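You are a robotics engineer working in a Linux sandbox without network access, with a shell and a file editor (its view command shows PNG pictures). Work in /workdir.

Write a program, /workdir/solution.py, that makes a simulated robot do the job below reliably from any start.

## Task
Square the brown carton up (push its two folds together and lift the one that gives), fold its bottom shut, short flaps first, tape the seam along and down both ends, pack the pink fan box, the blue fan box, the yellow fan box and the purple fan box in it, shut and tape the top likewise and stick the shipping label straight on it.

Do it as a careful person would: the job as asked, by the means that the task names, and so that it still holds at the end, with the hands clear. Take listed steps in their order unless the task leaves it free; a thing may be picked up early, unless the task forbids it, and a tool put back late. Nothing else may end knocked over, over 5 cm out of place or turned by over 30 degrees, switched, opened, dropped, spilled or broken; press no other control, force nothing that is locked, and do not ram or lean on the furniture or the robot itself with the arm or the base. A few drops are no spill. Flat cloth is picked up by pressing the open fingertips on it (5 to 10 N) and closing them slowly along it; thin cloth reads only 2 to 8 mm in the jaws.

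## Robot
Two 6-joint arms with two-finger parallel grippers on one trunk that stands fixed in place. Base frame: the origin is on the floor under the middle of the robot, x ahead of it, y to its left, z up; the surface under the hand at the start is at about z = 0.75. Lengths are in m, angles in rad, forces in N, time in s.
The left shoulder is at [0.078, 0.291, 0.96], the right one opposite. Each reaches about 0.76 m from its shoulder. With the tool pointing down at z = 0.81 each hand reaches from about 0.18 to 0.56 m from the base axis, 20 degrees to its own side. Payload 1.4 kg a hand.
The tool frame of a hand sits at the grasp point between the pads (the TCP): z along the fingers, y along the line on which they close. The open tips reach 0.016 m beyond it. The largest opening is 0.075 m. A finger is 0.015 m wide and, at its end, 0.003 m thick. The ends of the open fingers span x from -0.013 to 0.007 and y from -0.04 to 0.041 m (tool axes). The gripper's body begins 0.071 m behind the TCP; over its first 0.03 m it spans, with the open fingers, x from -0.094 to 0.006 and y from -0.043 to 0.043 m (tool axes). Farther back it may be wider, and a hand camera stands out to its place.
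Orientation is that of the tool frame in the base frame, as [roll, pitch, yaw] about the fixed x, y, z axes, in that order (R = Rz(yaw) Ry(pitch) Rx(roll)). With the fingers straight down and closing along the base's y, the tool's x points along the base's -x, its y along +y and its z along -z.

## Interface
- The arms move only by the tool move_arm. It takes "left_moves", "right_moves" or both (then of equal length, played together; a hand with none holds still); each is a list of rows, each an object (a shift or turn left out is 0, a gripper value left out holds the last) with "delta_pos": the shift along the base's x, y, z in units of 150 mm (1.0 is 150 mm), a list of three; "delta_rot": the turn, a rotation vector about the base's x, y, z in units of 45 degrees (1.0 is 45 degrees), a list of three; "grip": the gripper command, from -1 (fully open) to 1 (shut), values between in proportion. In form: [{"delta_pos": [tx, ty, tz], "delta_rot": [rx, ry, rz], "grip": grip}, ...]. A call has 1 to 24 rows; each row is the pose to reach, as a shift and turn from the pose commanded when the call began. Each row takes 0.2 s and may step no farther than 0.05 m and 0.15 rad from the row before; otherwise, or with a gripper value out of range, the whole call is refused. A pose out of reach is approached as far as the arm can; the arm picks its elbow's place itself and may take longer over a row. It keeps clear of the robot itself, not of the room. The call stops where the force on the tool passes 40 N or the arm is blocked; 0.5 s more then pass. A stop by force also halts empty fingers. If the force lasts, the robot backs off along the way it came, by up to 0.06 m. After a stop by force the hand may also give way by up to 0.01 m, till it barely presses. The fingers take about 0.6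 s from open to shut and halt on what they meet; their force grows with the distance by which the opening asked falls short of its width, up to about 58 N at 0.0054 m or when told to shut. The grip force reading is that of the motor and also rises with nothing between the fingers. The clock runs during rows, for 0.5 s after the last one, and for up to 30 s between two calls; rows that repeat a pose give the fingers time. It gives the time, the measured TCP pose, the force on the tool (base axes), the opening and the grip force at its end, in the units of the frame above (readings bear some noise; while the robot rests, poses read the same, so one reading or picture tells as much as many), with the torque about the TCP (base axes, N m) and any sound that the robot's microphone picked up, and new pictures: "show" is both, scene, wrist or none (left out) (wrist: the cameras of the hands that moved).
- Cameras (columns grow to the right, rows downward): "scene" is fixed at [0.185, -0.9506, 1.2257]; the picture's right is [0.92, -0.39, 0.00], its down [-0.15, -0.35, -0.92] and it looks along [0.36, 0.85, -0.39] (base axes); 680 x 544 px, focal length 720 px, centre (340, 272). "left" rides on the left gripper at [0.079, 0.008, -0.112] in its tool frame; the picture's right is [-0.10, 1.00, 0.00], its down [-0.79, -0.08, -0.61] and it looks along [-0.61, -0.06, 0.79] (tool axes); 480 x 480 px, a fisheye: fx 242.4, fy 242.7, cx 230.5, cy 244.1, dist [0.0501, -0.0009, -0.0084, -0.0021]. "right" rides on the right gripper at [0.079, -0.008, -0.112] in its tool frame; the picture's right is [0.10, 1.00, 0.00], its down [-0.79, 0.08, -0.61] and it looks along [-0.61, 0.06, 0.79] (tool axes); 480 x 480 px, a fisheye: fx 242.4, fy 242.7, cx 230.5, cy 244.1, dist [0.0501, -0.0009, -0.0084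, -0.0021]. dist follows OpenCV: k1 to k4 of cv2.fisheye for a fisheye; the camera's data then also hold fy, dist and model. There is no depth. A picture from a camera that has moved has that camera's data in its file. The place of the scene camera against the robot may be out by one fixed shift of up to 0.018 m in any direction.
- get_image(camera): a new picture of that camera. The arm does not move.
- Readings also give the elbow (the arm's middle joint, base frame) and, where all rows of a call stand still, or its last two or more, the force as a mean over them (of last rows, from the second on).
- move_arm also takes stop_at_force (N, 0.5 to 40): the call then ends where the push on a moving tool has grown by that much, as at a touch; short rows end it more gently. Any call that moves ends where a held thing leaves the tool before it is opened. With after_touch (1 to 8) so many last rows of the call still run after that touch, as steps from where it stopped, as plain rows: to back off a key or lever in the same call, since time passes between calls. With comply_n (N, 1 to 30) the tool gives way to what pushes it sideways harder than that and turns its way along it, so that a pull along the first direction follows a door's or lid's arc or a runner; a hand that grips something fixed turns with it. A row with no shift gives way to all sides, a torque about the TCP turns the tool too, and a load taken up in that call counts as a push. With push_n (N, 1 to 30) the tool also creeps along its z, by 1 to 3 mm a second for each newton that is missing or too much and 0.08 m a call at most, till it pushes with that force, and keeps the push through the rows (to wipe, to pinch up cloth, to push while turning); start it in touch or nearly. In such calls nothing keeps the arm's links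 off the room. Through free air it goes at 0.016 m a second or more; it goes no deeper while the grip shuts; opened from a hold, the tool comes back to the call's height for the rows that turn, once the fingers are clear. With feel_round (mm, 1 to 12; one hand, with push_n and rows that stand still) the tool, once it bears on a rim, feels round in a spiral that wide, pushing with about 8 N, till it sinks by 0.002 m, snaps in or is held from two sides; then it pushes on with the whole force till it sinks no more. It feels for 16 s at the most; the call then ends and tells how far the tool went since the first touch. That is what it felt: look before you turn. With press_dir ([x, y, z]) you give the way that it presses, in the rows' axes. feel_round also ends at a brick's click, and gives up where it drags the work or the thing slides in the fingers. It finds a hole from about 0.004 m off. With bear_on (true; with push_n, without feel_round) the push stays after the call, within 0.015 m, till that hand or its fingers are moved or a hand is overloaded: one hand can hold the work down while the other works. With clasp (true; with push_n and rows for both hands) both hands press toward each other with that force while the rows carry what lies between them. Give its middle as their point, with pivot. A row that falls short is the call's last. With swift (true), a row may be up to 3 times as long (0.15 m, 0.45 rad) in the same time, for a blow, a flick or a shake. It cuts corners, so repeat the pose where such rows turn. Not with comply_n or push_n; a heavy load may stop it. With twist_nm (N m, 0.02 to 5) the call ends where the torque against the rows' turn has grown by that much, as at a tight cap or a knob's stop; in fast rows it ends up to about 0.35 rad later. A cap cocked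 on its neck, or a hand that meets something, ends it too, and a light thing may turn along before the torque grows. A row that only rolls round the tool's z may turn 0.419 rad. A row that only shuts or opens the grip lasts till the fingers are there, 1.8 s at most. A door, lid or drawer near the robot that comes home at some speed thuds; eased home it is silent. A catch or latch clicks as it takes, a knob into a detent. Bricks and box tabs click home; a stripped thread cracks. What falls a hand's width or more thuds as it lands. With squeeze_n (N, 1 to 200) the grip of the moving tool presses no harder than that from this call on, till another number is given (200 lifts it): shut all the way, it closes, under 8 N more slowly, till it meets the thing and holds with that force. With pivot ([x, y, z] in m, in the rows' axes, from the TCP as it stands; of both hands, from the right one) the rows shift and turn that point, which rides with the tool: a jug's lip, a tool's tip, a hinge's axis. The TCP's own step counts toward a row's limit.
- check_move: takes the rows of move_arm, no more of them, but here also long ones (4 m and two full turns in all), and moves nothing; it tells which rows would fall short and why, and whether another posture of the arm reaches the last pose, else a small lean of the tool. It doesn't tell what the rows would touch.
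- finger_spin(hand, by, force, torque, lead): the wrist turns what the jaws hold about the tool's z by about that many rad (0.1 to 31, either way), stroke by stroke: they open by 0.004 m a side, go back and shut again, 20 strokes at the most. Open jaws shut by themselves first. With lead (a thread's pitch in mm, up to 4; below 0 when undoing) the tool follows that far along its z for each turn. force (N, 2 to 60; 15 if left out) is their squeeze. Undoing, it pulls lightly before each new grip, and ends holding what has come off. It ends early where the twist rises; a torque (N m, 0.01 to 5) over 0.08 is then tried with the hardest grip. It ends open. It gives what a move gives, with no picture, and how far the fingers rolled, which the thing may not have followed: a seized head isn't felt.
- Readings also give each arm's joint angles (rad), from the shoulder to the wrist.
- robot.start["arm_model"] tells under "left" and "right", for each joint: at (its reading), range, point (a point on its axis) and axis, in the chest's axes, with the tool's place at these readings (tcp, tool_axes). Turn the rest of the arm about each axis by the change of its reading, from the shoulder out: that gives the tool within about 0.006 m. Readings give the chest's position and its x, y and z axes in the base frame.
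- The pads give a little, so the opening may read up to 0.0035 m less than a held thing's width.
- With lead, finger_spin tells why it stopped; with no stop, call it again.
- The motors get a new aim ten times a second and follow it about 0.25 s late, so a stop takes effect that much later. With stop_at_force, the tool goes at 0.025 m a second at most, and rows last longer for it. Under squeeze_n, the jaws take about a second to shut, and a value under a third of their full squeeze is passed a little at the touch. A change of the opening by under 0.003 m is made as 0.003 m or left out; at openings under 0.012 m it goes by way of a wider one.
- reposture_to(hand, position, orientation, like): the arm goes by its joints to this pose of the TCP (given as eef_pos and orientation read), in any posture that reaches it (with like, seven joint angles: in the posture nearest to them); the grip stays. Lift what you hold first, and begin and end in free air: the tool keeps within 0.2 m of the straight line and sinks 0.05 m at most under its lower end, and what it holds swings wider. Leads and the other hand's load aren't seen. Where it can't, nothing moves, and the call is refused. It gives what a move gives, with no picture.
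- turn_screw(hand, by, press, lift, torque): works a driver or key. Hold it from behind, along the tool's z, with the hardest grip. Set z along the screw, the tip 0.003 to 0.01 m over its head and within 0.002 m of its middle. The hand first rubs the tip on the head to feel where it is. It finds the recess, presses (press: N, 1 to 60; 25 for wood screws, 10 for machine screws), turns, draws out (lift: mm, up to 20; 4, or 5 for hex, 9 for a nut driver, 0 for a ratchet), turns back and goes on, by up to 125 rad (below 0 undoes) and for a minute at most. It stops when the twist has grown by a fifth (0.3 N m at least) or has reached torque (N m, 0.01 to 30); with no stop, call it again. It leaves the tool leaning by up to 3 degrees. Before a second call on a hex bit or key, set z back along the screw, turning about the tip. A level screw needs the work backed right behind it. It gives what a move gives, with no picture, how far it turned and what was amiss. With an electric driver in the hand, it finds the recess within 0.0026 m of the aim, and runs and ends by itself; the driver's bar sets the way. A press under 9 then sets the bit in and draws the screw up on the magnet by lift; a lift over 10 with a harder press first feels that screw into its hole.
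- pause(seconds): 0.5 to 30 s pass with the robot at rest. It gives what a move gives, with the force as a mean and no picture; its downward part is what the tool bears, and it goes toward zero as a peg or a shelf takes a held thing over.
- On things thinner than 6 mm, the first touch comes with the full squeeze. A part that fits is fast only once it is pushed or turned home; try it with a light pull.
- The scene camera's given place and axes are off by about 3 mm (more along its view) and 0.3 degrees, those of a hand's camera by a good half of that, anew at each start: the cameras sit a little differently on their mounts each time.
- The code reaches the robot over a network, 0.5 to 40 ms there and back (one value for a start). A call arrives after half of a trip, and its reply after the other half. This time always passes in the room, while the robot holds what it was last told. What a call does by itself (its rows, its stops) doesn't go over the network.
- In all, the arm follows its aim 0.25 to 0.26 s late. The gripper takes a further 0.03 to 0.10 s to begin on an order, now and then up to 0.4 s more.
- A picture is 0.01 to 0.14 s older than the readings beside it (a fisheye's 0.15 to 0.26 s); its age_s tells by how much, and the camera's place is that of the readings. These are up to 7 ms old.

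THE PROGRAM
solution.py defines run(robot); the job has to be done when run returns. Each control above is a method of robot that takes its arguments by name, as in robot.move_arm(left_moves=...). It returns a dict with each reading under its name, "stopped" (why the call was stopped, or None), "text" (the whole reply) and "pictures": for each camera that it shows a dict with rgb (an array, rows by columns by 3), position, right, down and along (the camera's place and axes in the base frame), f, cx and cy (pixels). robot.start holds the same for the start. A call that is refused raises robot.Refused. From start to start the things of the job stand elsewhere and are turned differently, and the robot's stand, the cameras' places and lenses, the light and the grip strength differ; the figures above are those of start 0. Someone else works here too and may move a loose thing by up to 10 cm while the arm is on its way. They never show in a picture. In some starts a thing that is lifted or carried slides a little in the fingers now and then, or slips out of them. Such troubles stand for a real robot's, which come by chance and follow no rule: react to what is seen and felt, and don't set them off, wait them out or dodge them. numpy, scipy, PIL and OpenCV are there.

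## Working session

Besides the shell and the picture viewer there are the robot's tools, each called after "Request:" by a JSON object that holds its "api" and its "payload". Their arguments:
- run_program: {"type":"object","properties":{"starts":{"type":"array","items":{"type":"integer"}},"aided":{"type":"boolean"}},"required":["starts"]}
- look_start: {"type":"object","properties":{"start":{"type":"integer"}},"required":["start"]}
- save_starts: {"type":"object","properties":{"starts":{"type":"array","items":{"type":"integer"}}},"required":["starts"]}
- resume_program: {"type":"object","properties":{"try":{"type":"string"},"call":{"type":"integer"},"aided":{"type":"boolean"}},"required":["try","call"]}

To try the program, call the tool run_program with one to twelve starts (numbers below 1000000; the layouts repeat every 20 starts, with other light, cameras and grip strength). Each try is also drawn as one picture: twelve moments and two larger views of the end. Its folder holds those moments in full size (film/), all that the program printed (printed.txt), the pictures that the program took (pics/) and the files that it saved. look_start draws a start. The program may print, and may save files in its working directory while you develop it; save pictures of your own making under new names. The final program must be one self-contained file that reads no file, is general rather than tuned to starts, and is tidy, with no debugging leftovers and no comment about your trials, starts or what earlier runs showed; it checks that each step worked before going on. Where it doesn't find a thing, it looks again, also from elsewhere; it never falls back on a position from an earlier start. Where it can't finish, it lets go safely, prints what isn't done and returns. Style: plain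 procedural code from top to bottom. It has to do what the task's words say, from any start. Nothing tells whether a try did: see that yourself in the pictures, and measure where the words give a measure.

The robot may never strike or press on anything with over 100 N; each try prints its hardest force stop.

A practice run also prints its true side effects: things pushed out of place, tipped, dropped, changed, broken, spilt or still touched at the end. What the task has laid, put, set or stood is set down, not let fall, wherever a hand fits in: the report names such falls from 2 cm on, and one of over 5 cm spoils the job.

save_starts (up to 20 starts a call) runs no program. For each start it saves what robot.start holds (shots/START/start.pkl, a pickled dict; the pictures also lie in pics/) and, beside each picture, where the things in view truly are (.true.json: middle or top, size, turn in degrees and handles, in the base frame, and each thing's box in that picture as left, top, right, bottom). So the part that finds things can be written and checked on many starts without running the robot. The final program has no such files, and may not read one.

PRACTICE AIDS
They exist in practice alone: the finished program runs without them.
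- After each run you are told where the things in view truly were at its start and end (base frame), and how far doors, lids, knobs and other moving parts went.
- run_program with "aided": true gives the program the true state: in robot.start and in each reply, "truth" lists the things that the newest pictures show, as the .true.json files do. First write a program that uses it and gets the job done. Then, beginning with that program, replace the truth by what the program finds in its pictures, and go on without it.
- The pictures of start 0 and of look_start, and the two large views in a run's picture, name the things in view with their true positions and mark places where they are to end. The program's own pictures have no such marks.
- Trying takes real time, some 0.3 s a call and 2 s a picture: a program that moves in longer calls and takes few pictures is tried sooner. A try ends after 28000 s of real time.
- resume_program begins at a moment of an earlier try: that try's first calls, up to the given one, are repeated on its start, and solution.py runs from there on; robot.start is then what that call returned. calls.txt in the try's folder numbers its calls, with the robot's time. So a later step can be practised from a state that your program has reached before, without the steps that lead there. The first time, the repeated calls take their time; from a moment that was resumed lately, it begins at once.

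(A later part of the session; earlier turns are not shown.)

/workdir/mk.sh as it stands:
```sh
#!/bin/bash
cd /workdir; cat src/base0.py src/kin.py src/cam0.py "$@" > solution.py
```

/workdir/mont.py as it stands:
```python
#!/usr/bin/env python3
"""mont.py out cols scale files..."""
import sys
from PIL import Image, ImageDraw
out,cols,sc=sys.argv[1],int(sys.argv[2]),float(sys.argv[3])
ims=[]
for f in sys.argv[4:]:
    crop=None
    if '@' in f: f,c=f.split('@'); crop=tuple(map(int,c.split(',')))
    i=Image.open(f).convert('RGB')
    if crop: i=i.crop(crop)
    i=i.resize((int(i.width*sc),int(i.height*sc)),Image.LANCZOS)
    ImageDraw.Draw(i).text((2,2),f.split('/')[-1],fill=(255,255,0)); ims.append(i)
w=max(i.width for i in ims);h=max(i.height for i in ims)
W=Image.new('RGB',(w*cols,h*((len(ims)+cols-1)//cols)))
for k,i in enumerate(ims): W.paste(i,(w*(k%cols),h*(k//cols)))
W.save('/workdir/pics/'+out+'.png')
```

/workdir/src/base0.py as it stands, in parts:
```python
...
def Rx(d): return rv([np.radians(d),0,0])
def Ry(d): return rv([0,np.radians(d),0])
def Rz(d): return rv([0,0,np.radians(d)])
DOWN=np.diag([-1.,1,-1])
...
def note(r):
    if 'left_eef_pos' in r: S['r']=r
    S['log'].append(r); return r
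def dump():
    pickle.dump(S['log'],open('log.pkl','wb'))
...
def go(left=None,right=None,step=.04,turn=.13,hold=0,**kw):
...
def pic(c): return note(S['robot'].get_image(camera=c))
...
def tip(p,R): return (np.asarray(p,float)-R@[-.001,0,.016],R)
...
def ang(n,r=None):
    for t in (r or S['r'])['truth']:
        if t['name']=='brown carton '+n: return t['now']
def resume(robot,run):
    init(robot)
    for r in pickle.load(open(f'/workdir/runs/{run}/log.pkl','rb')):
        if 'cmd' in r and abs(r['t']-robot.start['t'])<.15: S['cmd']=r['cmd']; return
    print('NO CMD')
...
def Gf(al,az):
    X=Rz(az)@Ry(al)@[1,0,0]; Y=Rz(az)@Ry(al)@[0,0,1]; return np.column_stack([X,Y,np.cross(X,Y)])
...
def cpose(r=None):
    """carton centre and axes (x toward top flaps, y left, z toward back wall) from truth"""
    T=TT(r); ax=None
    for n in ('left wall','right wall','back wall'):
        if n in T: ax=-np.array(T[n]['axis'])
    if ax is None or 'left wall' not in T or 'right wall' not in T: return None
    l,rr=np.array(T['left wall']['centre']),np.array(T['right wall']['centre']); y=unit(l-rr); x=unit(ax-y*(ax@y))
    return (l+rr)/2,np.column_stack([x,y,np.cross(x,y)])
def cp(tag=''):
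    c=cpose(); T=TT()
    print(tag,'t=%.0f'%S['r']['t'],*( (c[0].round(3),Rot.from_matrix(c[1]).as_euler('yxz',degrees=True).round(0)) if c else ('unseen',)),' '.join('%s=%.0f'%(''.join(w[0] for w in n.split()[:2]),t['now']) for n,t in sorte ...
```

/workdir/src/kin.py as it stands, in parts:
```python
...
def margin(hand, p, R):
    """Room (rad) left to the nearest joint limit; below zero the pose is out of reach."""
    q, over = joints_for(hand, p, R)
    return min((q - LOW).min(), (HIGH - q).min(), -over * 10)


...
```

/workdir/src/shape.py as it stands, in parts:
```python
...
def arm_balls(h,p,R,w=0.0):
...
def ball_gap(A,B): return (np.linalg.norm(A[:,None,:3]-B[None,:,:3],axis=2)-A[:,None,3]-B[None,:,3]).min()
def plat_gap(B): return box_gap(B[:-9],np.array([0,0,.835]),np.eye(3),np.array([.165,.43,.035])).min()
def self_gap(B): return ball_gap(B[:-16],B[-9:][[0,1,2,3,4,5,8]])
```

```bash
cd /workdir; head -20 runs/015_start7/printed.txt; ls runs/015_start7/pics; tail -29 runs/015_start7/calls.txt | head -14; ./mont.py g 3 0.8 runs/015_start7/pics/0[6-9]*_{scene,left,right}.png
```

```text
pinch t=85 [ 0.369 -0.08   0.887] [90. -0. 15.] bw=124 lw=56 rw=56 [0.4, 0.7, 2.1] [0.5, -1.4, -0.3] 
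0 t=86 [ 0.387 -0.103  0.888] [91.  0.  8.] bw=95 lw=85 rw=85 [-2.7, 2.4, 1.2] [1.3, -0.1, 0.0] 
[0.02, -0.06, -0.07] [-0.08, 0.07, -0.17]
15 t=88 [ 0.388 -0.103  0.887] [91.  0.  8.] bw=80 lw=100 rw=100 [-1.4, 1.3, 0.9] [0.4, -1.4, -1.6] 
[0.07, -0.12, -0.1] [-0.09, 0.06, -0.12]
REACH left 3 4 (array([-0.7907,  0.6074,  0.9246,  1.5312,  0.4297, -1.3844]), np.float64(-0.029923943066232084))
30 t=89 [ 0.387 -0.102  0.888] [91. -0.  9.] bw=66 lw=114 rw=114 [-3.2, 4.3, -0.3] [-0.7, -1.0, -1.7] 
[0.02, -0.01, -0.19] [-0.08, -0.02, -0.06]
15 t=91 [ 0.389 -0.102  0.888] [90. -0.  8.] bw=80 lw=100 rw=100 [1.3, -3.4, 2.2] [1.6, 0.1, 0.0] 
[0.02, 0.17, 0.02] [-0.01, -0.09, -0.07]
0 t=92 [ 0.39  -0.104  0.888] [90. -0.  8.] bw=94 lb=2 lw=86 rw=86 [1.4, -1.7, 0.9] [2.3, -0.1, 0.2] 
[0.05, -0.04, 0.01] [-0.1, 0.0, -0.05]
free t=94 [ 0.389 -0.104  0.886] [90.  0. 11.] bw=104 lw=76 rw=76 [-2.7, 2.4, -2.4] [-1.7, -0.7, -2.3] 
15 t=98 [ 0.389 -0.106  0.886] [90.  0. 12.] bw=105 lb=8 lw=75 rb=8 rw=75 [-2.0, 4.7, -1.0] [2.5, -2.9, 1.7] 
30 t=99 [ 0.39  -0.106  0.886] [90.  0. 12.] bw=105 lb=12 lw=75 rb=14 rw=75 [-1.6, 5.9, 3.1] [1.0, -5.0, 4.5] 
45 t=100 [ 0.391 -0.106  0.886] [90.  0. 11.] bb=-4 bw=105 fb=-2 lb=17 lw=75 rb=21 rw=75 [-2.5, 7.8, 3.4] [1.6, -5.9, 6.4] 
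60 t=100 [ 0.392 -0.106  0.886] [90.  0. 12.] bb=-6 bw=105 fb=-4 lb=23 lw=75 rb=30 rw=75 [-3.2, 8.9, 4.8] [0.3, -4.3, 10.3] 
75 t=101 [ 0.394 -0.106  0.886] [90.  0. 12.] bb=-10 bw=105 fb=-6 lb=27 lw=75 rb=39 rw=75 [-3.0, 8.6, 7.3] [0.9, -4.6, 12.2] 
90 t=102 [ 0.402 -0.104  0.886] [90.  0. 11.] bb=-14 bw=105 fb=-8 lb=35 lw=75 rb=47 rw=75 [0.4, 5.8, 12.4] [-1.2, -5.3, 14.8] 
60 t=104 [ 0.391 -0.11   0.886] [90.  0. 11.] bb=-9 bw=101 fb=-5 lb=35 lw=79 rb=46 rw=79 [-1.2, 5.7, 2.3] [0.0, -2.3, 1.8] 
077_scene.json
077_scene.png
078_left.json
078_left.png
078_right.json
078_right.png
078_scene.json
078_scene.png
089_left.json
089_left.png
089_right.json
089_right.png
089_scene.json
089_scene.png
108_left.json
108_left.png
108_right.json
108_right.png
108_scene.json
108_scene.png
59 79.3 s move_arm
60 79.3 s get_image
61 82.3 s move_arm
62 83.6 s move_arm
63 84.8 s move_arm
64 86.3 s move_arm
65 87.6 s move_arm
66 89.1 s move_arm
67 90.6 s move_arm
68 91.9 s move_arm
69 93.2 s move_arm
70 94.1 s move_arm
71 95.5 s move_arm
72 96.6 s move_arm
```

View /workdir/pics/g.png

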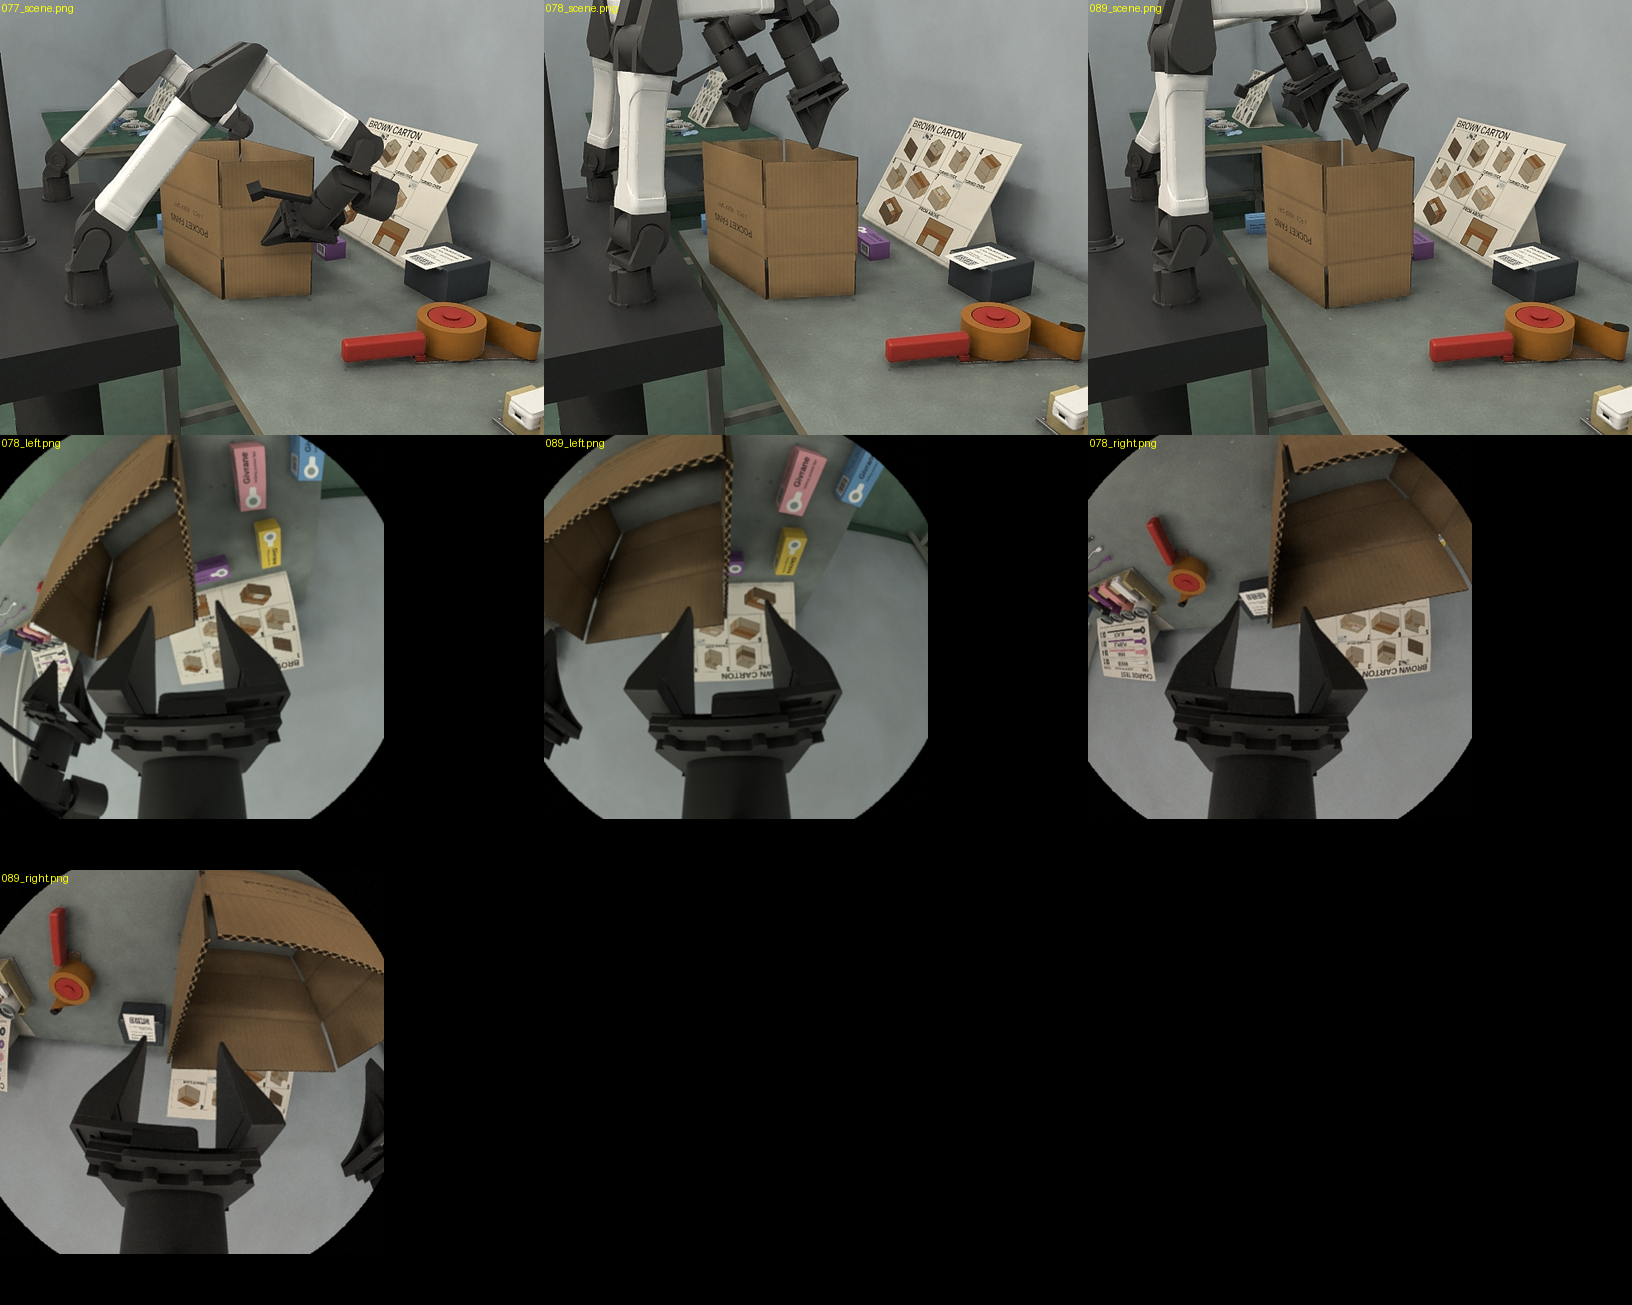

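```bash
cd /workdir; cat > exp/e7.py <<'EOF'
def run(robot):
    resume(robot,'015_start7')
    pic('scene'); pic('left'); pic('right')
    def P(c,yaw,sh,z):
        C=Rz(yaw); return {h:(c+C@[0,s*.12,z],C@Rz(sh)@Ry(-25)@DOWN) for h,s in (('left',1),('right',-1))}
    c=np.array([.39,-.09,0]); 
    go(**P(c,-5,45,1.003),step=.02,turn=.08); cp()
    go(**P(c,3,0,1.003),step=.02,turn=.08); cp()
    go(**P(c,3,0,1.0),grip={'left':-.5,'right':-.5},hold=3); go(**P(c,3,0,1.05),show='both'); cp('free')
    cc,CC=cpose(); yaw=np.degrees(np.arctan2(-CC[0,1],CC[1,1])); C=Rz(yaw); c=np.array([cc[0],cc[1],0])
    def F(a,r=.06,dz=0,out=0):
        A=np.radians(a); return {h:tip(c+C@[0,s*(.122+out-r*np.sin(A)),.932+r*np.cos(A)+dz],C@Ry(-25+a*.12)@Rx(-s*max(0,20-a*.15))@DOWN) for h,s in (('left',1),('right',-1))}
    go(**F(0,dz=.05,out=.02),grip={'left':.95,'right':.95}); go(**F(0,out=.02),step=.02)
    for a in (20,45,70,95,120,145):
        go(**F(a),step=.015); cp(a)
    go(**F(90)); go(**F(45,dz=.065),show='both'); cp()
    cc,CC=cpose(); yaw=np.degrees(np.arctan2(-CC[0,1],CC[1,1])); C=Rz(yaw); c=np.array([cc[0],cc[1],0])
    def G(a,r=.065,dz=0,out=0):
        A=np.radians(a); return {h:tip(c+C@[s*(.088+out-r*np.sin(A)),s*.04,.937+r*np.cos(A)+dz],C@Rx(-s*30)@DOWN) for h,s in (('left',1),('right',-1))}
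    go(**G(0,dz=.04,out=.025)); go(**G(0,out=.025),step=.02)
    for a in (20,45,70,90,110):
        go(**G(a),step=.015); cp(a)
    go(**G(20,dz=.04),step=.015,show='both'); cp()
    note(robot.pause(seconds=20)); cp()
    dump()
EOF
./mk.sh exp/e7.py
```

```text
(no output)
```

Request:
{"api": "resume_program", "payload": {"try": "015_start7", "call": 66, "aided": true}}

```text
start 7: the program ran to its end; ended at 136 s after 26 calls; force stops 0; side effects: none; picture: runs/016_start7/film.png
truly, at the start (base frame, m): brown carton middle [0.376, -0.057, 0.752], turned -81.0 degrees; pink fan box middle [0.393, 0.149, 0.77], turned 171.0 degrees; brown carton inside top [0.332, -0.064, 0.838], turned -81.0 degrees; blue fan box middle [0.352, 0.269, 0.77], turned 172.0 degrees; yellow fan box middle [0.578, 0.168, 0.77], turned -1.0 degrees; purple fan box middle [0.614, -0.007, 0.77], turned -91.0 degrees; shipping label middle [0.702, -0.299, 0.825], turned -86.0 degrees; brown carton front bottom flap middle [0.283, -0.071, 0.752], turned to 0.0 degrees (shut 90.0, open 0.0); brown carton left bottom flap middle [0.281, -0.036, 0.759], turned to 0.0 degrees (shut 90.0, open 0.0); brown carton left wall middle [0.37, -0.022, 0.759], turned to 2.0 degrees (shut 90.0, open 0.0); brown carton back bottom flap middle [0.309, -0.239, 0.762], turned to 0.0 degrees (shut 90.0, open 0.0); brown carton back wall middle [0.402, -0.225, 0.762], turned to 178.0 degrees (shut 90.0, open 0.0); brown carton left top flap middle [0.459, -0.009, 0.759], turned to 0.0 degrees (shut 90.0, open 0.0); brown carton front top flap middle [0.468, -0.043, 0.752], turned to 0.0 degrees (shut 90.0, open 0.0); brown carton right bottom flap middle [0.318, -0.273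, 0.755], turned to -0.0 degrees (shut 90.0, open 0.0); brown carton right wall middle [0.407, -0.26, 0.755], turned to 2.0 degrees (shut 90.0, open 0.0)
truly, at the end (base frame, m): brown carton middle [0.346, -0.093, 0.886], turned -77.0 degrees; pink fan box middle [0.393, 0.15, 0.77], turned 172.0 degrees; brown carton inside top [0.43, -0.073, 0.931], turned -77.0 degrees; blue fan box middle [0.352, 0.269, 0.77], turned 172.0 degrees; yellow fan box middle [0.578, 0.168, 0.77], turned -1.0 degrees; purple fan box middle [0.614, -0.007, 0.77], turned -91.0 degrees; shipping label middle [0.702, -0.299, 0.825], turned -86.0 degrees; brown carton front bottom flap middle [0.346, -0.093, 0.98], turned to 1.1 degrees (shut 90.0, open 0.0); brown carton left bottom flap middle [0.41, 0.004, 0.949], turned to 67.9 degrees (shut 90.0, open 0.0); brown carton right bottom flap middle [0.451, -0.156, 0.951], turned to 65.2 degrees (shut 90.0, open 0.0); brown carton back bottom flap middle [0.516, -0.058, 0.98], turned to -1.4 degrees (shut 90.0, open 0.0); brown carton left wall middle [0.402, 0.043, 0.886], turned to 87.9 degrees (shut 90.0, open 0.0); brown carton right wall middle [0.459, -0.194, 0.886], turned to 87.9 degrees (shut 90.0, open 0.0); brown carton back wall middle [0.516, -0.058, 0.886], turned to 92.1 degrees (shut 90.0, open 0.0); brown carton front top flap middle [0.34, -0.094, 0.792], turned to -8.7 degrees (shut 90.0, open 0.0); brown carton left top flap middle [0.403, 0.042, 0.796], turned to 1.3 degrees (shut 90.0, open 0.0)
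truly, parts that move: brown carton front bottom flap turns from 90 (shut) to 0 (open) degrees: 0 at the start, -5.4 to 5.9 on the way, 1.1 at the end; brown carton left bottom flap turns from 90 (shut) to 0 (open) degrees: 0 at the start, 0 to 127.5 on the way, 67.9 at the end; brown carton left wall turns from 90 (shut) to 0 (open) degrees: 2 at the start, 2 to 122.7 on the way, 87.9 at the end; brown carton back bottom flap turns from 90 (shut) to 0 (open) degrees: 0 at the start, -5.8 to 0.1 on the way, -1.4 at the end; brown carton back wall turns from 90 (shut) to 0 (open) degrees: 178 at the start, 57.3 to 178 on the way, 92.1 at the end; brown carton left top flap turns from 90 (shut) to 0 (open) degrees: 0 at the start, 0 to 10.4 on the way, 1.3 at the end; brown carton front top flap turns from 90 (shut) to 0 (open) degrees: 0 at the start, -22.9 to 0.6 on the way, -8.7 at the end; brown carton right bottom flap turns from 90 (shut) to 0 (open) degrees: -0 at the start, -0 to 127.7 on the way, 65.2 at the end
bw=57 lw=123 rb=2 rw=123 [-1.0, 2.8, -0.7] [3.9, -1.7, 0.5] 
REACH left 0 9 (array([-0.7425,  0.6438,  0.8653,  1.5392,  0.4269, -1.3486]), np.float64(-0.025003367609235827))
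 t=93 [ 0.386 -0.098  0.889] [90. -1.  7.] bw=97 lw=83 rw=83 [1.4, -2.4, 3.9] [0.1, -1.6, -1.3] 
free t=95 [ 0.386 -0.098  0.886] [90.  0.  8.] bw=98 lw=82 rw=82 [-1.8, 2.6, -1.7] [-2.7, -1.2, -1.6] 
20 t=99 [ 0.388 -0.103  0.886] [90.  0.  8.] bw=99 lb=12 lw=81 rb=12 rw=81 [-2.0, 4.6, 3.2] [1.0, -3.0, 0.9] 
45 t=100 [ 0.391 -0.103  0.886] [90.  0.  8.] bb=-2 bw=99 fb=-3 lb=32 lw=81 rb=27 rw=81 [-1.9, 4.8, 3.1] [-2.4, -4.9, 3.3] 
70 t=101 [ 0.393 -0.105  0.886] [90.  0.  8.] bb=-6 bw=97 fb=-5 lb=50 lw=83 rb=52 rw=83 [-1.5, 5.7, 5.6] [-0.1, -5.4, 5.9] 
95 t=102 [ 0.393 -0.104  0.886] [90.  0.  7.] bw=92 lb=89 lw=88 rb=87 rw=88 [-2.0, 4.7, 2.6] [-0.8, -1.7, 4.2] 
120 t=102 [ 0.392 -0.104  0.886] [90.  0.  7.] bw=92 lb=114 lw=88 rb=116 rw=88 [0.3, -0.3, 4.1] [-0.5, -0.9, 3.8] 
145 t=103 [ 0.392 -0.104  0.886] [90.  0.  7.] bw=92 lb=128 lw=88 rb=128 rw=88 [2.2, -2.2, 6.1] [-2.6, 3.2, 6.7] 
 t=106 [ 0.391 -0.104  0.886] [90.  0.  7.] bw=92 lb=68 lw=88 rb=65 rw=88 [-1.3, 0.4, -1.2] [0.0, 0.4, 0.9] 
REACH left 3 4 (array([-0.4956,  1.007 ,  0.2402,  1.5695, -0.4181, -0.6926]), np.float64(0.06392762219813836))
REACH left 0 3 (array([-0.4956,  1.0266,  0.2402,  1.5498, -0.4181, -0.6926]), np.float64(0.056912881328365306))
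REACH left 0 4 (array([-0.5088,  1.0605,  0.2402,  1.5105, -0.4139, -0.7062]), np.float64(0.03435325606577938))
20 t=109 [ 0.409 -0.094  0.886] [90.  0.  7.] bw=90 fb=6 ft=-7 lb=68 lw=90 rb=65 rw=90 [2.9, -1.2, 1.1] [-4.4, -3.6, 9.9] 
45 t=110 [ 0.424 -0.085  0.885] [90.  0.  8.] bw=90 fb=6 ft=-10 lb=68 lw=90 rb=65 rw=90 [3.3, -2.2, 2.1] [-4.8, -4.5, 15.0] 
70 t=111 [ 0.427 -0.085  0.885] [90.  0.  8.] bw=90 fb=6 ft=-13 lb=68 lw=90 rb=65 rw=90 [6.5, 1.4, 4.1] [-7.1, -8.5, 22.3] 
90 t=112 [ 0.435 -0.078  0.884] [89.  0.  8.] bw=91 fb=3 ft=-20 lb=68 lt=4 lw=89 rb=65 rw=89 [6.1, 1.6, 8.1] [-5.6, -10.2, 30.3] 
110 t=113 [ 0.435 -0.068  0.884] [88.  0.  9.] bw=92 fb=2 ft=-23 lb=68 lt=10 lw=88 rb=65 rw=88 [5.3, 1.3, 8.1] [-6.0, -12.4, 35.0] 
REACH left 8 9 (array([-0.5512,  0.9755,  0.2402,  1.5782, -0.3998, -0.7497]), np.float64(0.028693004997517535))
 t=115 [ 0.43  -0.076  0.886] [90.  0. 14.] bw=92 ft=-9 lb=68 lw=88 rb=65 rw=88 [-3.2, 2.0, -3.2] [-0.6, 0.7, 0.8] 
 t=136 [ 0.43  -0.076  0.886] [90.  0. 14.] bw=92 ft=-9 lb=68 lw=88 rb=65 rw=88 [-1.4, 0.8, -0.8] [-0.4, 0.4, -0.1]
```

```bash
cd /workdir; tail -16 runs/016_start7/calls.txt | head -8; cat > exp/e8.py <<'EOF'
def run(robot):
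    resume(robot,'016_start7')
    pic('scene'); pic('left'); pic('right')
    C=Rz(7); c=np.array([.392,-.104,0])
    def F(a,r=.06,dz=0,out=0):
        A=np.radians(a); return {h:tip(c+C@[0,s*(.122+out-r*np.sin(A)),.932+r*np.cos(A)+dz],C@Ry(-25+a*.12)@Rx(-s*max(0,20-a*.15))@DOWN) for h,s in (('left',1),('right',-1))}
    note(robot.pause(seconds=15)); cp()
    go(**F(90)); go(**F(45)); cp('dwell')
    for k in range(3):
        go(**F(66,.045),step=.02);go(**F(100,.045),step=.02); go(**F(150,.045),step=.02); cp()
        go(**F(90)); go(**F(45)); cp('again')
    go(**F(45,dz=.065))
    def G(a,d=.02,dz=0,out=0):
        T={}
        for h,s,y,R,a0 in (('left',-1,.04,C@Ry(-20)@Rz(-90)@Ry(-45)@DOWN,0),('right',1,-.04,C@Ry(-15)@Rx(30)@DOWN,20)):
            A=np.radians(a); B=np.radians(max(a,a0))
            T[h]=tip(c+C@[s*(.092+out-.085*np.sin(A)+d*np.sin(B)),y,.939+.085*np.cos(A)-d*np.cos(B)+dz],R)
        return T
    go(**G(0,dz=.04,out=.015)); go(**G(0,out=.015),step=.02,show='both')
    for a in (10,20,30,45,60,75,90,105):
        go(**G(a),step=.015); cp(a)
        if a>=45 and ang('front bottom flap')<15: break
    pic('scene')
    go(**G(0,dz=.03),step=.015,show='both'); cp()
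    dump()
EOF
./mk.sh exp/e8.py
```

```text
77 99.7 s move_arm
78 100.6 s move_arm
79 101.5 s move_arm
80 102.4 s move_arm
81 103.3 s move_arm
82 104.3 s move_arm
83 105.5 s move_arm
84 106.7 s move_arm
```

Request:
{"api": "resume_program", "payload": {"try": "016_start7", "call": 81, "aided": true}}

```text
start 7: the program ran to its end; ended at 145 s after 30 calls; force stops 0; side effects: none; picture: runs/017_start7/film.png
truly, at the start (base frame, m): brown carton middle [0.376, -0.057, 0.752], turned -81.0 degrees; pink fan box middle [0.393, 0.149, 0.77], turned 171.0 degrees; brown carton inside top [0.332, -0.064, 0.838], turned -81.0 degrees; blue fan box middle [0.352, 0.269, 0.77], turned 172.0 degrees; yellow fan box middle [0.578, 0.168, 0.77], turned -1.0 degrees; purple fan box middle [0.614, -0.007, 0.77], turned -91.0 degrees; shipping label middle [0.702, -0.299, 0.825], turned -86.0 degrees; brown carton front bottom flap middle [0.283, -0.071, 0.752], turned to 0.0 degrees (shut 90.0, open 0.0); brown carton left bottom flap middle [0.281, -0.036, 0.759], turned to 0.0 degrees (shut 90.0, open 0.0); brown carton left wall middle [0.37, -0.022, 0.759], turned to 2.0 degrees (shut 90.0, open 0.0); brown carton back bottom flap middle [0.309, -0.239, 0.762], turned to 0.0 degrees (shut 90.0, open 0.0); brown carton back wall middle [0.402, -0.225, 0.762], turned to 178.0 degrees (shut 90.0, open 0.0); brown carton left top flap middle [0.459, -0.009, 0.759], turned to 0.0 degrees (shut 90.0, open 0.0); brown carton front top flap middle [0.468, -0.043, 0.752], turned to 0.0 degrees (shut 90.0, open 0.0); brown carton right bottom flap middle [0.318, -0.273, 0.755], turned to -0.0 degrees (shut 90.0, open 0.0); brown carton right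 wall middle [0.407, -0.26, 0.755], turned to 2.0 degrees (shut 90.0, open 0.0)
truly, at the end (base frame, m): brown carton middle [0.344, -0.106, 0.886], turned -88.0 degrees; pink fan box middle [0.393, 0.15, 0.77], turned 172.0 degrees; brown carton inside top [0.431, -0.103, 0.931], turned -88.0 degrees; blue fan box middle [0.352, 0.269, 0.77], turned 172.0 degrees; purple fan box middle [0.614, -0.007, 0.77], turned -91.0 degrees; shipping label middle [0.702, -0.299, 0.825], turned -86.0 degrees; brown carton front bottom flap middle [0.345, -0.106, 0.98], turned to 1.4 degrees (shut 90.0, open 0.0); brown carton back bottom flap middle [0.517, -0.107, 0.98], turned to 1.0 degrees (shut 90.0, open 0.0); brown carton right bottom flap middle [0.435, -0.186, 0.94], turned to 80.9 degrees (shut 90.0, open 0.0); brown carton left bottom flap middle [0.427, -0.028, 0.938], turned to 83.7 degrees (shut 90.0, open 0.0); brown carton back wall middle [0.518, -0.107, 0.886], turned to 92.2 degrees (shut 90.0, open 0.0); brown carton right wall middle [0.435, -0.228, 0.886], turned to 87.8 degrees (shut 90.0, open 0.0); brown carton left wall middle [0.427, 0.015, 0.886], turned to 87.8 degrees (shut 90.0, open 0.0); brown carton front top flap middle [0.345, -0.106, 0.793], turned to 0.4 degrees (shut 90.0, open 0.0); brown carton right top flap middle [0.435, -0.228, 0.797], turned to -0.1 degrees (shut 90.0, open 0.0); brown carton back top flap middle [0.517, -0.107, 0.793], turned to 1.4 degrees (shut 90.0, open 0.0)
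truly, parts that move: brown carton front bottom flap turns from 90 (shut) to 0 (open) degrees: 0 at the start, -5.4 to 1.8 on the way, 1.4 at the end; brown carton left bottom flap turns from 90 (shut) to 0 (open) degrees: 0 at the start, 0 to 131.1 on the way, 83.7 at the end; brown carton left wall turns from 90 (shut) to 0 (open) degrees: 2 at the start, 2 to 122.7 on the way, 87.8 at the end; brown carton back bottom flap turns from 90 (shut) to 0 (open) degrees: 0 at the start, -5.8 to 1 on the way, 1 at the end; brown carton back wall turns from 90 (shut) to 0 (open) degrees: 178 at the start, 57.3 to 178 on the way, 92.2 at the end; brown carton left top flap turns from 90 (shut) to 0 (open) degrees: 0 at the start, 0 to 0.2 on the way, 0.2 at the end; brown carton front top flap turns from 90 (shut) to 0 (open) degrees: 0 at the start, -0.1 to 0.7 on the way, 0.4 at the end; brown carton right bottom flap turns from 90 (shut) to 0 (open) degrees: -0 at the start, -0 to 139.6 on the way, 80.9 at the end
 t=119 [ 0.392 -0.104  0.886] [90.  0.  7.] bw=92 lb=128 lw=88 rb=128 rw=88 [1.3, -1.2, 5.6] [-0.2, 3.0, 6.4] 
dwell t=121 [ 0.392 -0.104  0.886] [90.  0.  7.] bw=92 lb=78 lw=88 rb=90 rw=88 [1.5, -1.3, 1.1] [-1.3, -0.7, -1.6] 
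 t=124 [ 0.392 -0.104  0.886] [90.  0.  7.] bw=92 lb=130 lw=88 rb=138 rw=88 [0.7, -1.6, 2.4] [-0.7, 1.7, 3.2] 
again t=126 [ 0.392 -0.104  0.886] [90.  0.  7.] bw=92 lb=85 lw=88 rb=90 rw=88 [2.0, -2.1, 0.9] [0.9, 0.4, -0.3] 
 t=128 [ 0.392 -0.104  0.886] [90.  0.  7.] bw=92 lb=129 lw=88 rb=140 rw=88 [0.5, -2.2, 2.3] [-1.5, 0.9, 1.4] 
again t=130 [ 0.392 -0.105  0.886] [90.  0.  7.] bw=92 lb=85 lw=88 rb=91 rw=88 [1.1, -1.5, 1.3] [0.9, 0.6, -0.6] 
 t=133 [ 0.392 -0.105  0.886] [90.  0.  7.] bw=92 lb=131 lw=88 rb=139 rw=88 [-1.3, -2.1, 2.5] [-0.4, 1.9, 2.6] 
again t=135 [ 0.392 -0.105  0.886] [90.  0.  7.] bw=92 lb=86 lw=88 rb=91 rw=88 [1.1, -1.8, 1.3] [-1.2, -0.1, -1.1] 
REACH right 12 13 (array([0.1709, 0.9285, 0.2402, 1.6844, 0.5104, 0.054 ]), np.float64(0.01772442671962221))
REACH right 0 3 (array([0.1709, 0.9488, 0.2402, 1.6641, 0.5104, 0.054 ]), np.float64(0.009845661970164288))
10 t=141 [ 0.397 -0.106  0.886] [90.  0.  7.] bw=92 fb=2 lb=86 lw=88 rb=83 rw=88 [-2.5, 2.1, -0.9] [0.6, -0.4, 0.4] 
20 t=142 [ 0.408 -0.106  0.886] [90.  0.  5.] bw=92 fb=2 lb=86 lw=88 rb=83 rw=88 [-0.7, 1.7, 0.5] [2.0, 0.7, 0.9] 
30 t=142 [ 0.418 -0.106  0.886] [90.  0.  4.] bw=92 lb=85 lw=88 rb=83 rw=88 [-0.6, 0.2, 0.0] [1.6, 0.2, 1.1] 
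45 t=143 [ 0.431 -0.107  0.886] [90.  0.  2.] bw=92 lb=84 lw=88 rb=81 rw=88 [-0.3, 0.8, 0.4] [1.6, 0.6, 0.5] 
REACH right 4 5 (array([0.1725, 0.8921, 0.3107, 1.6494, 0.5099, 0.0557]), np.float64(-0.0003209864435110288))
 t=145 [ 0.431 -0.107  0.886] [90.  0.  2.] bw=92 lb=84 lw=88 rb=81 rw=88 [0.1, -0.9, 0.2] [-2.3, -0.2, -2.2]
```

```bash
cd /workdir
cat >> src/shape.py <<'EOF'
def gun_balls(o,G):
    B=[(0,0,z,.0125) for z in (-.017,0,.017)]+[(-.105,.059,0,.053)]+[(x,.034,0,.018) for x in np.linspace(-.29,-.18,6)]
    B=np.array(B); return np.c_[B[:,:3]@G.T+o,B[:,3]]
EOF
cat > t4.py <<'EOF'
for f in ('base0','kin','cam0','shape'): exec(open(f'/workdir/src/{f}.py').read())
PATH=[(-.14,-.05,85),(-.135,0,80),(-.11,.015,65),(0,.015,65),(.12,.015,55),(.135,0,35),(.135,-.05,30),(.135,-.05,75)]
LB=arm_balls('left',np.array([.33,.25,.97]),DOWN)[-9:]
def ev(c,yaw,top,beta,gx):
    C=Rz(yaw); m=[];g=[]
    for y,z,al in PATH:
        o=np.array([*c,top])+C@[0,y,z]; G=Gf(al,yaw-90); p,R=o+G@[gx,.034,-.008],G@Ry(beta-90)@DOWN
        m.append(margin('right',p,R)); B=arm_balls('right',p,R,.022); gb=gun_balls(o,G)
        g.append(min(self_gap(B),plat_gap(B),ball_gap(gb,LB),ball_gap(B,LB),ball_gap(gb,B[-9:])))
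    return min(m),min(g),np.argmin(m)
for beta in (75,90,105):
  for yaw in (0,15,30,45):
    print('beta',beta,'yaw',yaw)
    for y in (0,-.08,-.16,-.24):
        print('  y %5.2f'%y,*['%5.2f/%5.2f g%5.2f |'%(ev((x,y),yaw,.94,beta,-.2)[0],ev((x,y),yaw,.857,beta,-.2)[0],min(ev((x,y),yaw,t,beta,-.2)[1] for t in (.94,.857))) for x in (.34,.40,.46,.52)])
EOF
python3 t4.py
```

```text
beta 75 yaw 0
  y  0.00 -1.00/-0.93 g 0.01 | -1.03/-1.03 g 0.06 | -1.08/-1.08 g 0.10 | -1.06/-1.06 g 0.12 |
  y -0.08 -1.06/-1.06 g 0.00 | -1.08/-1.08 g 0.04 | -1.07/-1.07 g 0.08 | -1.05/-1.05 g 0.12 |
  y -0.16 -1.05/-1.05 g-0.00 | -1.03/-1.03 g 0.03 | -1.01/-1.01 g 0.07 | -1.07/-1.07 g 0.12 |
  y -0.24 -1.03/-1.03 g 0.02 | -1.01/-1.01 g 0.05 | -1.07/-1.07 g 0.09 | -1.02/-1.02 g 0.13 |
beta 75 yaw 15
  y  0.00 -1.08/-1.08 g-0.04 | -1.05/-1.05 g 0.00 | -1.04/-1.04 g 0.06 | -1.07/-1.07 g 0.09 |
  y -0.08 -1.08/-1.08 g-0.00 | -1.00/-1.00 g 0.04 | -1.08/-1.08 g 0.06 | -1.02/-1.02 g 0.09 |
  y -0.16 -1.00/-1.00 g 0.01 | -1.07/-1.07 g 0.04 | -1.02/-1.02 g 0.06 | -0.97/-0.97 g 0.08 |
  y -0.24 -1.03/-1.03 g 0.01 | -1.01/-1.01 g 0.04 | -0.95/-0.95 g 0.05 | -0.91/-0.91 g 0.08 |
beta 75 yaw 30
  y  0.00 -1.02/-1.02 g-0.04 | -1.06/-1.06 g-0.03 | -1.00/-1.00 g 0.03 | -0.95/-0.95 g 0.06 |
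  y -0.08 -1.05/-1.05 g 0.00 | -1.02/-1.02 g 0.02 | -0.96/-0.96 g 0.04 | -0.91/-0.91 g 0.05 |
  y -0.16 -1.07/-1.07 g 0.00 | -0.96/-0.96 g 0.02 | -0.91/-0.91 g 0.04 | -0.87/-0.87 g 0.05 |
  y -0.24 -0.99/-0.99 g 0.00 | -0.89/-0.89 g 0.02 | -0.84/-0.84 g 0.04 | -0.81/-0.81 g 0.04 |
beta 75 yaw 45
  y  0.00 -1.01/-1.01 g-0.02 | -0.94/-0.94 g-0.00 | -0.89/-0.89 g 0.02 | -0.86/-0.86 g 0.04 |
  y -0.08 -0.98/-0.98 g 0.00 | -0.91/-0.91 g 0.00 | -0.85/-0.85 g 0.03 | -0.82/-0.82 g 0.04 |
  y -0.16 -0.94/-0.94 g 0.00 | -0.85/-0.85 g 0.00 | -0.79/-0.79 g 0.03 | -0.76/-0.76 g 0.04 |
  y -0.24 -0.82/-0.82 g-0.01 | -0.74/-0.74 g-0.02 | -0.70/-0.70 g-0.00 | -0.68/-0.68 g 0.03 |
beta 90 yaw 0
  y  0.00 -0.99/-0.99 g 0.01 | -0.99/-0.99 g 0.03 | -0.99/-0.99 g 0.08 | -0.99/-0.99 g 0.09 |
  y -0.08 -0.99/-0.99 g-0.03 | -0.99/-0.99 g 0.02 | -0.99/-0.99 g 0.07 | -0.99/-0.99 g 0.12 |
  y -0.16 -0.99/-0.99 g-0.05 | -0.99/-0.99 g 0.01 | -0.99/-0.99 g 0.06 | -0.99/-0.99 g 0.11 |
  y -0.24 -0.99/-0.99 g-0.01 | -0.99/-0.99 g 0.02 | -0.99/-0.99 g 0.06 | -0.99/-0.99 g 0.11 |
beta 90 yaw 15
  y  0.00 -0.99/-0.99 g-0.03 | -0.99/-0.99 g 0.01 | -0.99/-0.99 g 0.03 | -0.99/-0.99 g 0.08 |
  y -0.08 -0.99/-0.99 g-0.00 | -0.99/-0.99 g 0.01 | -0.99/-0.99 g 0.03 | -0.99/-0.99 g 0.07 |
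  y -0.16 -0.99/-0.99 g 0.01 | -0.99/-0.99 g 0.01 | -0.99/-0.99 g 0.02 | -0.99/-0.99 g 0.07 |
  y -0.24 -0.99/-0.99 g-0.00 | -0.99/-0.99 g 0.01 | -0.99/-0.99 g 0.02 | -0.99/-0.99 g 0.06 |
beta 90 yaw 30
  y  0.00 -0.99/-0.99 g-0.01 | -0.99/-0.99 g-0.02 | -0.99/-0.99 g 0.01 | -0.99/-0.99 g 0.04 |
  y -0.08 -0.99/-0.99 g-0.01 | -0.99/-0.99 g 0.01 | -0.99/-0.99 g 0.01 | -0.99/-0.99 g 0.03 |
  y -0.16 -0.99/-0.99 g-0.01 | -0.99/-0.99 g 0.01 | -0.99/-0.99 g 0.01 | -0.99/-0.99 g 0.03 |
  y -0.24 -0.99/-0.99 g-0.04 | -0.99/-0.99 g-0.00 | -0.99/-0.99 g 0.01 | -0.99/-0.99 g 0.02 |
beta 90 yaw 45
  y  0.00 -0.99/-0.99 g-0.02 | -0.99/-0.99 g-0.00 | -0.99/-0.99 g 0.01 | -0.99/-0.99 g 0.02 |
  y -0.08 -0.99/-0.99 g-0.01 | -0.99/-0.99 g-0.00 | -0.99/-0.99 g 0.01 | -0.99/-0.99 g 0.01 |
  y -0.16 -0.99/-0.99 g-0.02 | -0.99/-0.99 g-0.00 | -0.99/-0.99 g 0.01 | -0.99/-0.99 g 0.01 |
  y -0.24 -0.99/-1.32 g-0.06 | -0.99/-1.17 g-0.03 | -0.99/-0.99 g-0.00 | -0.99/-0.99 g 0.01 |
beta 105 yaw 0
  y  0.00 -0.75/-1.01 g-0.02 | -0.83/-0.83 g 0.01 | -0.86/-0.86 g 0.06 | -0.89/-0.89 g 0.08 |
  y -0.08 -0.89/-1.31 g-0.03 | -0.93/-0.93 g 0.01 | -0.94/-0.94 g 0.05 | -0.95/-0.95 g 0.11 |
  y -0.16 -1.04/-1.40 g-0.04 | -1.03/-1.03 g 0.00 | -1.02/-1.02 g 0.05 | -1.02/-1.02 g 0.11 |
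  y -0.24 -1.08/-1.14 g-0.04 | -1.03/-1.03 g 0.01 | -1.06/-1.06 g 0.06 | -1.08/-1.08 g 0.11 |
beta 105 yaw 15
  y  0.00 -0.93/-0.93 g-0.03 | -0.96/-0.96 g-0.01 | -0.98/-0.98 g 0.04 | -0.99/-0.99 g 0.09 |
  y -0.08 -1.03/-1.03 g-0.03 | -1.04/-1.04 g-0.02 | -1.04/-1.04 g 0.03 | -1.05/-1.05 g 0.08 |
  y -0.16 -1.05/-1.05 g-0.03 | -1.03/-1.03 g-0.02 | -1.04/-1.04 g 0.03 | -1.05/-1.05 g 0.08 |
  y -0.24 -0.96/-1.00 g-0.03 | -1.02/-1.02 g-0.02 | -1.06/-1.06 g 0.02 | -1.08/-1.08 g 0.07 |
beta 105 yaw 30
  y  0.00 -1.04/-1.04 g-0.03 | -1.06/-1.06 g-0.02 | -1.07/-1.07 g 0.00 | -1.08/-1.08 g 0.05 |
  y -0.08 -1.03/-1.03 g-0.03 | -1.04/-1.04 g-0.02 | -1.04/-1.04 g-0.00 | -1.05/-1.05 g 0.05 |
  y -0.16 -1.00/-1.00 g-0.03 | -1.02/-1.02 g-0.02 | -1.04/-1.04 g-0.01 | -1.05/-1.05 g 0.04 |
  y -0.24 -1.03/-1.41 g-0.04 | -0.96/-0.96 g-0.02 | -0.93/-0.93 g-0.02 | -0.95/-0.95 g 0.03 |
beta 105 yaw 45
  y  0.00 -1.04/-1.04 g-0.02 | -1.06/-1.06 g-0.02 | -1.07/-1.07 g-0.02 | -1.08/-1.08 g 0.03 |
  y -0.08 -1.02/-1.02 g-0.02 | -1.01/-1.01 g-0.02 | -1.01/-1.01 g-0.02 | -1.01/-1.01 g 0.02 |
  y -0.16 -0.98/-1.16 g-0.03 | -0.97/-0.97 g-0.02 | -0.96/-0.96 g-0.02 | -0.95/-0.95 g 0.01 |
  y -0.24 -1.03/-2.03 g-0.08 | -1.00/-1.35 g-0.03 | -1.02/-1.02 g-0.02 | -1.06/-1.06 g 0.00 |
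```

```bash
cd /workdir; cat > t4.py <<'EOF'
for f in ('base0','kin','cam0','shape'): exec(open(f'/workdir/src/{f}.py').read())
import sys
PATH=[(-.135,-.045,75),(-.135,0,70),(-.11,.015,60),(0,.015,60),(.12,.015,55),(.135,0,35),(.135,-.05,30),(.135,-.05,75)]
LB=arm_balls('left',np.array([.33,.25,.97]),DOWN)[-9:]
def ev(c,yaw,top,Rg,gx):
    C=Rz(yaw); m=[];g=[]
    for y,z,al in PATH:
        o=np.array([*c,top])+C@[0,y,z]; G=Gf(al,yaw-90); p,R=o+G@[gx,.034,-.008],G@Rg
        m.append(margin('right',p,R))
        if m[-1]<0: return m[-1],0
        B=arm_balls('right',p,R,.022); gb=gun_balls(o,G)
        g.append(min(self_gap(B),plat_gap(B),plat_gap(np.vstack([gb,LB])),ball_gap(gb,LB),ball_gap(B,LB),ball_gap(gb,B[-9:])))
    return min(m),min(g)
for flip in (0,1):
  for y in (0,-.08,-.16,-.24):
    for x in (.34,.40,.46,.52):
        res=[]
        for beta in (30,45,60,75,90,105,120):
            Rg=Ry(beta-90)@Rz(180*flip)@DOWN
            for yaw in range(0,181,10):
                a=ev((x,y),yaw,.94,Rg,-.19)
                if a[0]<0: continue
                b=ev((x,y),yaw,.857,Rg,-.19)
                res.append((round(min(a[0],b[0],(min(a[1],b[1]))*10),2),beta,yaw))
        res.sort(reverse=True); print(flip,x,y,*['%.2f b%d y%d,'%r for r in res[:7]])
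EOF
python3 t4.py
```

```text
0 0.34 0
0 0.4 0
0 0.46 0
0 0.52 0
0 0.34 -0.08
0 0.4 -0.08 -0.25 b75 y100, -0.48 b60 y100,
0 0.46 -0.08
0 0.52 -0.08
0 0.34 -0.16
0 0.4 -0.16
0 0.46 -0.16 -0.00 b60 y80,
0 0.52 -0.16
0 0.34 -0.24
0 0.4 -0.24
0 0.46 -0.24
0 0.52 -0.24
1 0.34 0 -0.01 b60 y100, -0.02 b90 y70, -0.03 b90 y90, -0.06 b90 y50, -0.06 b75 y50, -0.06 b60 y50, -0.10 b60 y110,
1 0.4 0 0.24 b60 y60, 0.24 b45 y60, 0.15 b90 y30, 0.13 b75 y60, 0.12 b75 y70, 0.12 b60 y70, 0.12 b45 y70,
1 0.46 0 0.44 b90 y40, 0.41 b90 y30, 0.35 b90 y20, 0.32 b60 y60, 0.32 b60 y50, 0.30 b75 y40, 0.28 b90 y50,
1 0.52 0 0.67 b75 y50, 0.57 b75 y40, 0.53 b90 y30, 0.47 b90 y40, 0.46 b75 y60, 0.31 b90 y50, 0.21 b75 y30,
1 0.34 -0.08 0.13 b75 y30, 0.11 b90 y0, 0.10 b90 y10, 0.10 b75 y40, 0.10 b60 y40, -0.05 b90 y40, -0.05 b90 y30,
1 0.4 -0.08 0.34 b45 y50, 0.33 b90 y20, 0.32 b60 y50, 0.31 b60 y40, 0.27 b90 y10, 0.25 b90 y0, 0.24 b60 y60,
1 0.46 -0.08 0.49 b75 y30, 0.48 b90 y20, 0.48 b90 y10, 0.39 b90 y30, 0.38 b75 y20, 0.33 b60 y40, 0.32 b75 y40,
1 0.52 -0.08 0.66 b75 y40, 0.61 b75 y30, 0.57 b90 y20, 0.50 b60 y40, 0.48 b75 y50, 0.44 b90 y30, 0.34 b90 y10,
1 0.34 -0.16 0.22 b60 y30, 0.13 b75 y30, 0.13 b75 y20, 0.13 b75 y10, 0.10 b75 y40, 0.10 b60 y40, 0.07 b75 y0,
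1 0.4 -0.16 0.34 b45 y50, 0.32 b60 y50, 0.31 b60 y40, 0.30 b90 y20, 0.27 b60 y30, 0.25 b45 y40, 0.24 b75 y20,
1 0.46 -0.16 0.49 b75 y30, 0.43 b75 y20, 0.42 b90 y10, 0.36 b90 y0, 0.36 b60 y30, 0.36 b45 y40, 0.34 b90 y20,
1 0.52 -0.16 0.66 b75 y30, 0.56 b60 y40, 0.55 b75 y20, 0.54 b90 y10, 0.49 b90 y0, 0.48 b75 y40, 0.47 b60 y30,
1 0.34 -0.24 0.22 b60 y30, 0.22 b60 y20, 0.13 b75 y30, 0.13 b75 y20, 0.13 b75 y10, 0.12 b75 y0, 0.10 b90 y10,
1 0.4 -0.24 0.33 b45 y50, 0.33 b45 y40, 0.32 b60 y50, 0.32 b60 y40, 0.29 b60 y30, 0.28 b75 y10, 0.25 b60 y20,
1 0.46 -0.24 0.50 b75 y20, 0.48 b75 y30, 0.41 b60 y30, 0.40 b75 y10, 0.38 b45 y40, 0.36 b90 y0, 0.35 b45 y30,
1 0.52 -0.24 0.63 b75 y20, 0.54 b60 y30, 0.53 b90 y0, 0.52 b75 y10, 0.50 b60 y40, 0.48 b75 y30, 0.44 b60 y20,
```

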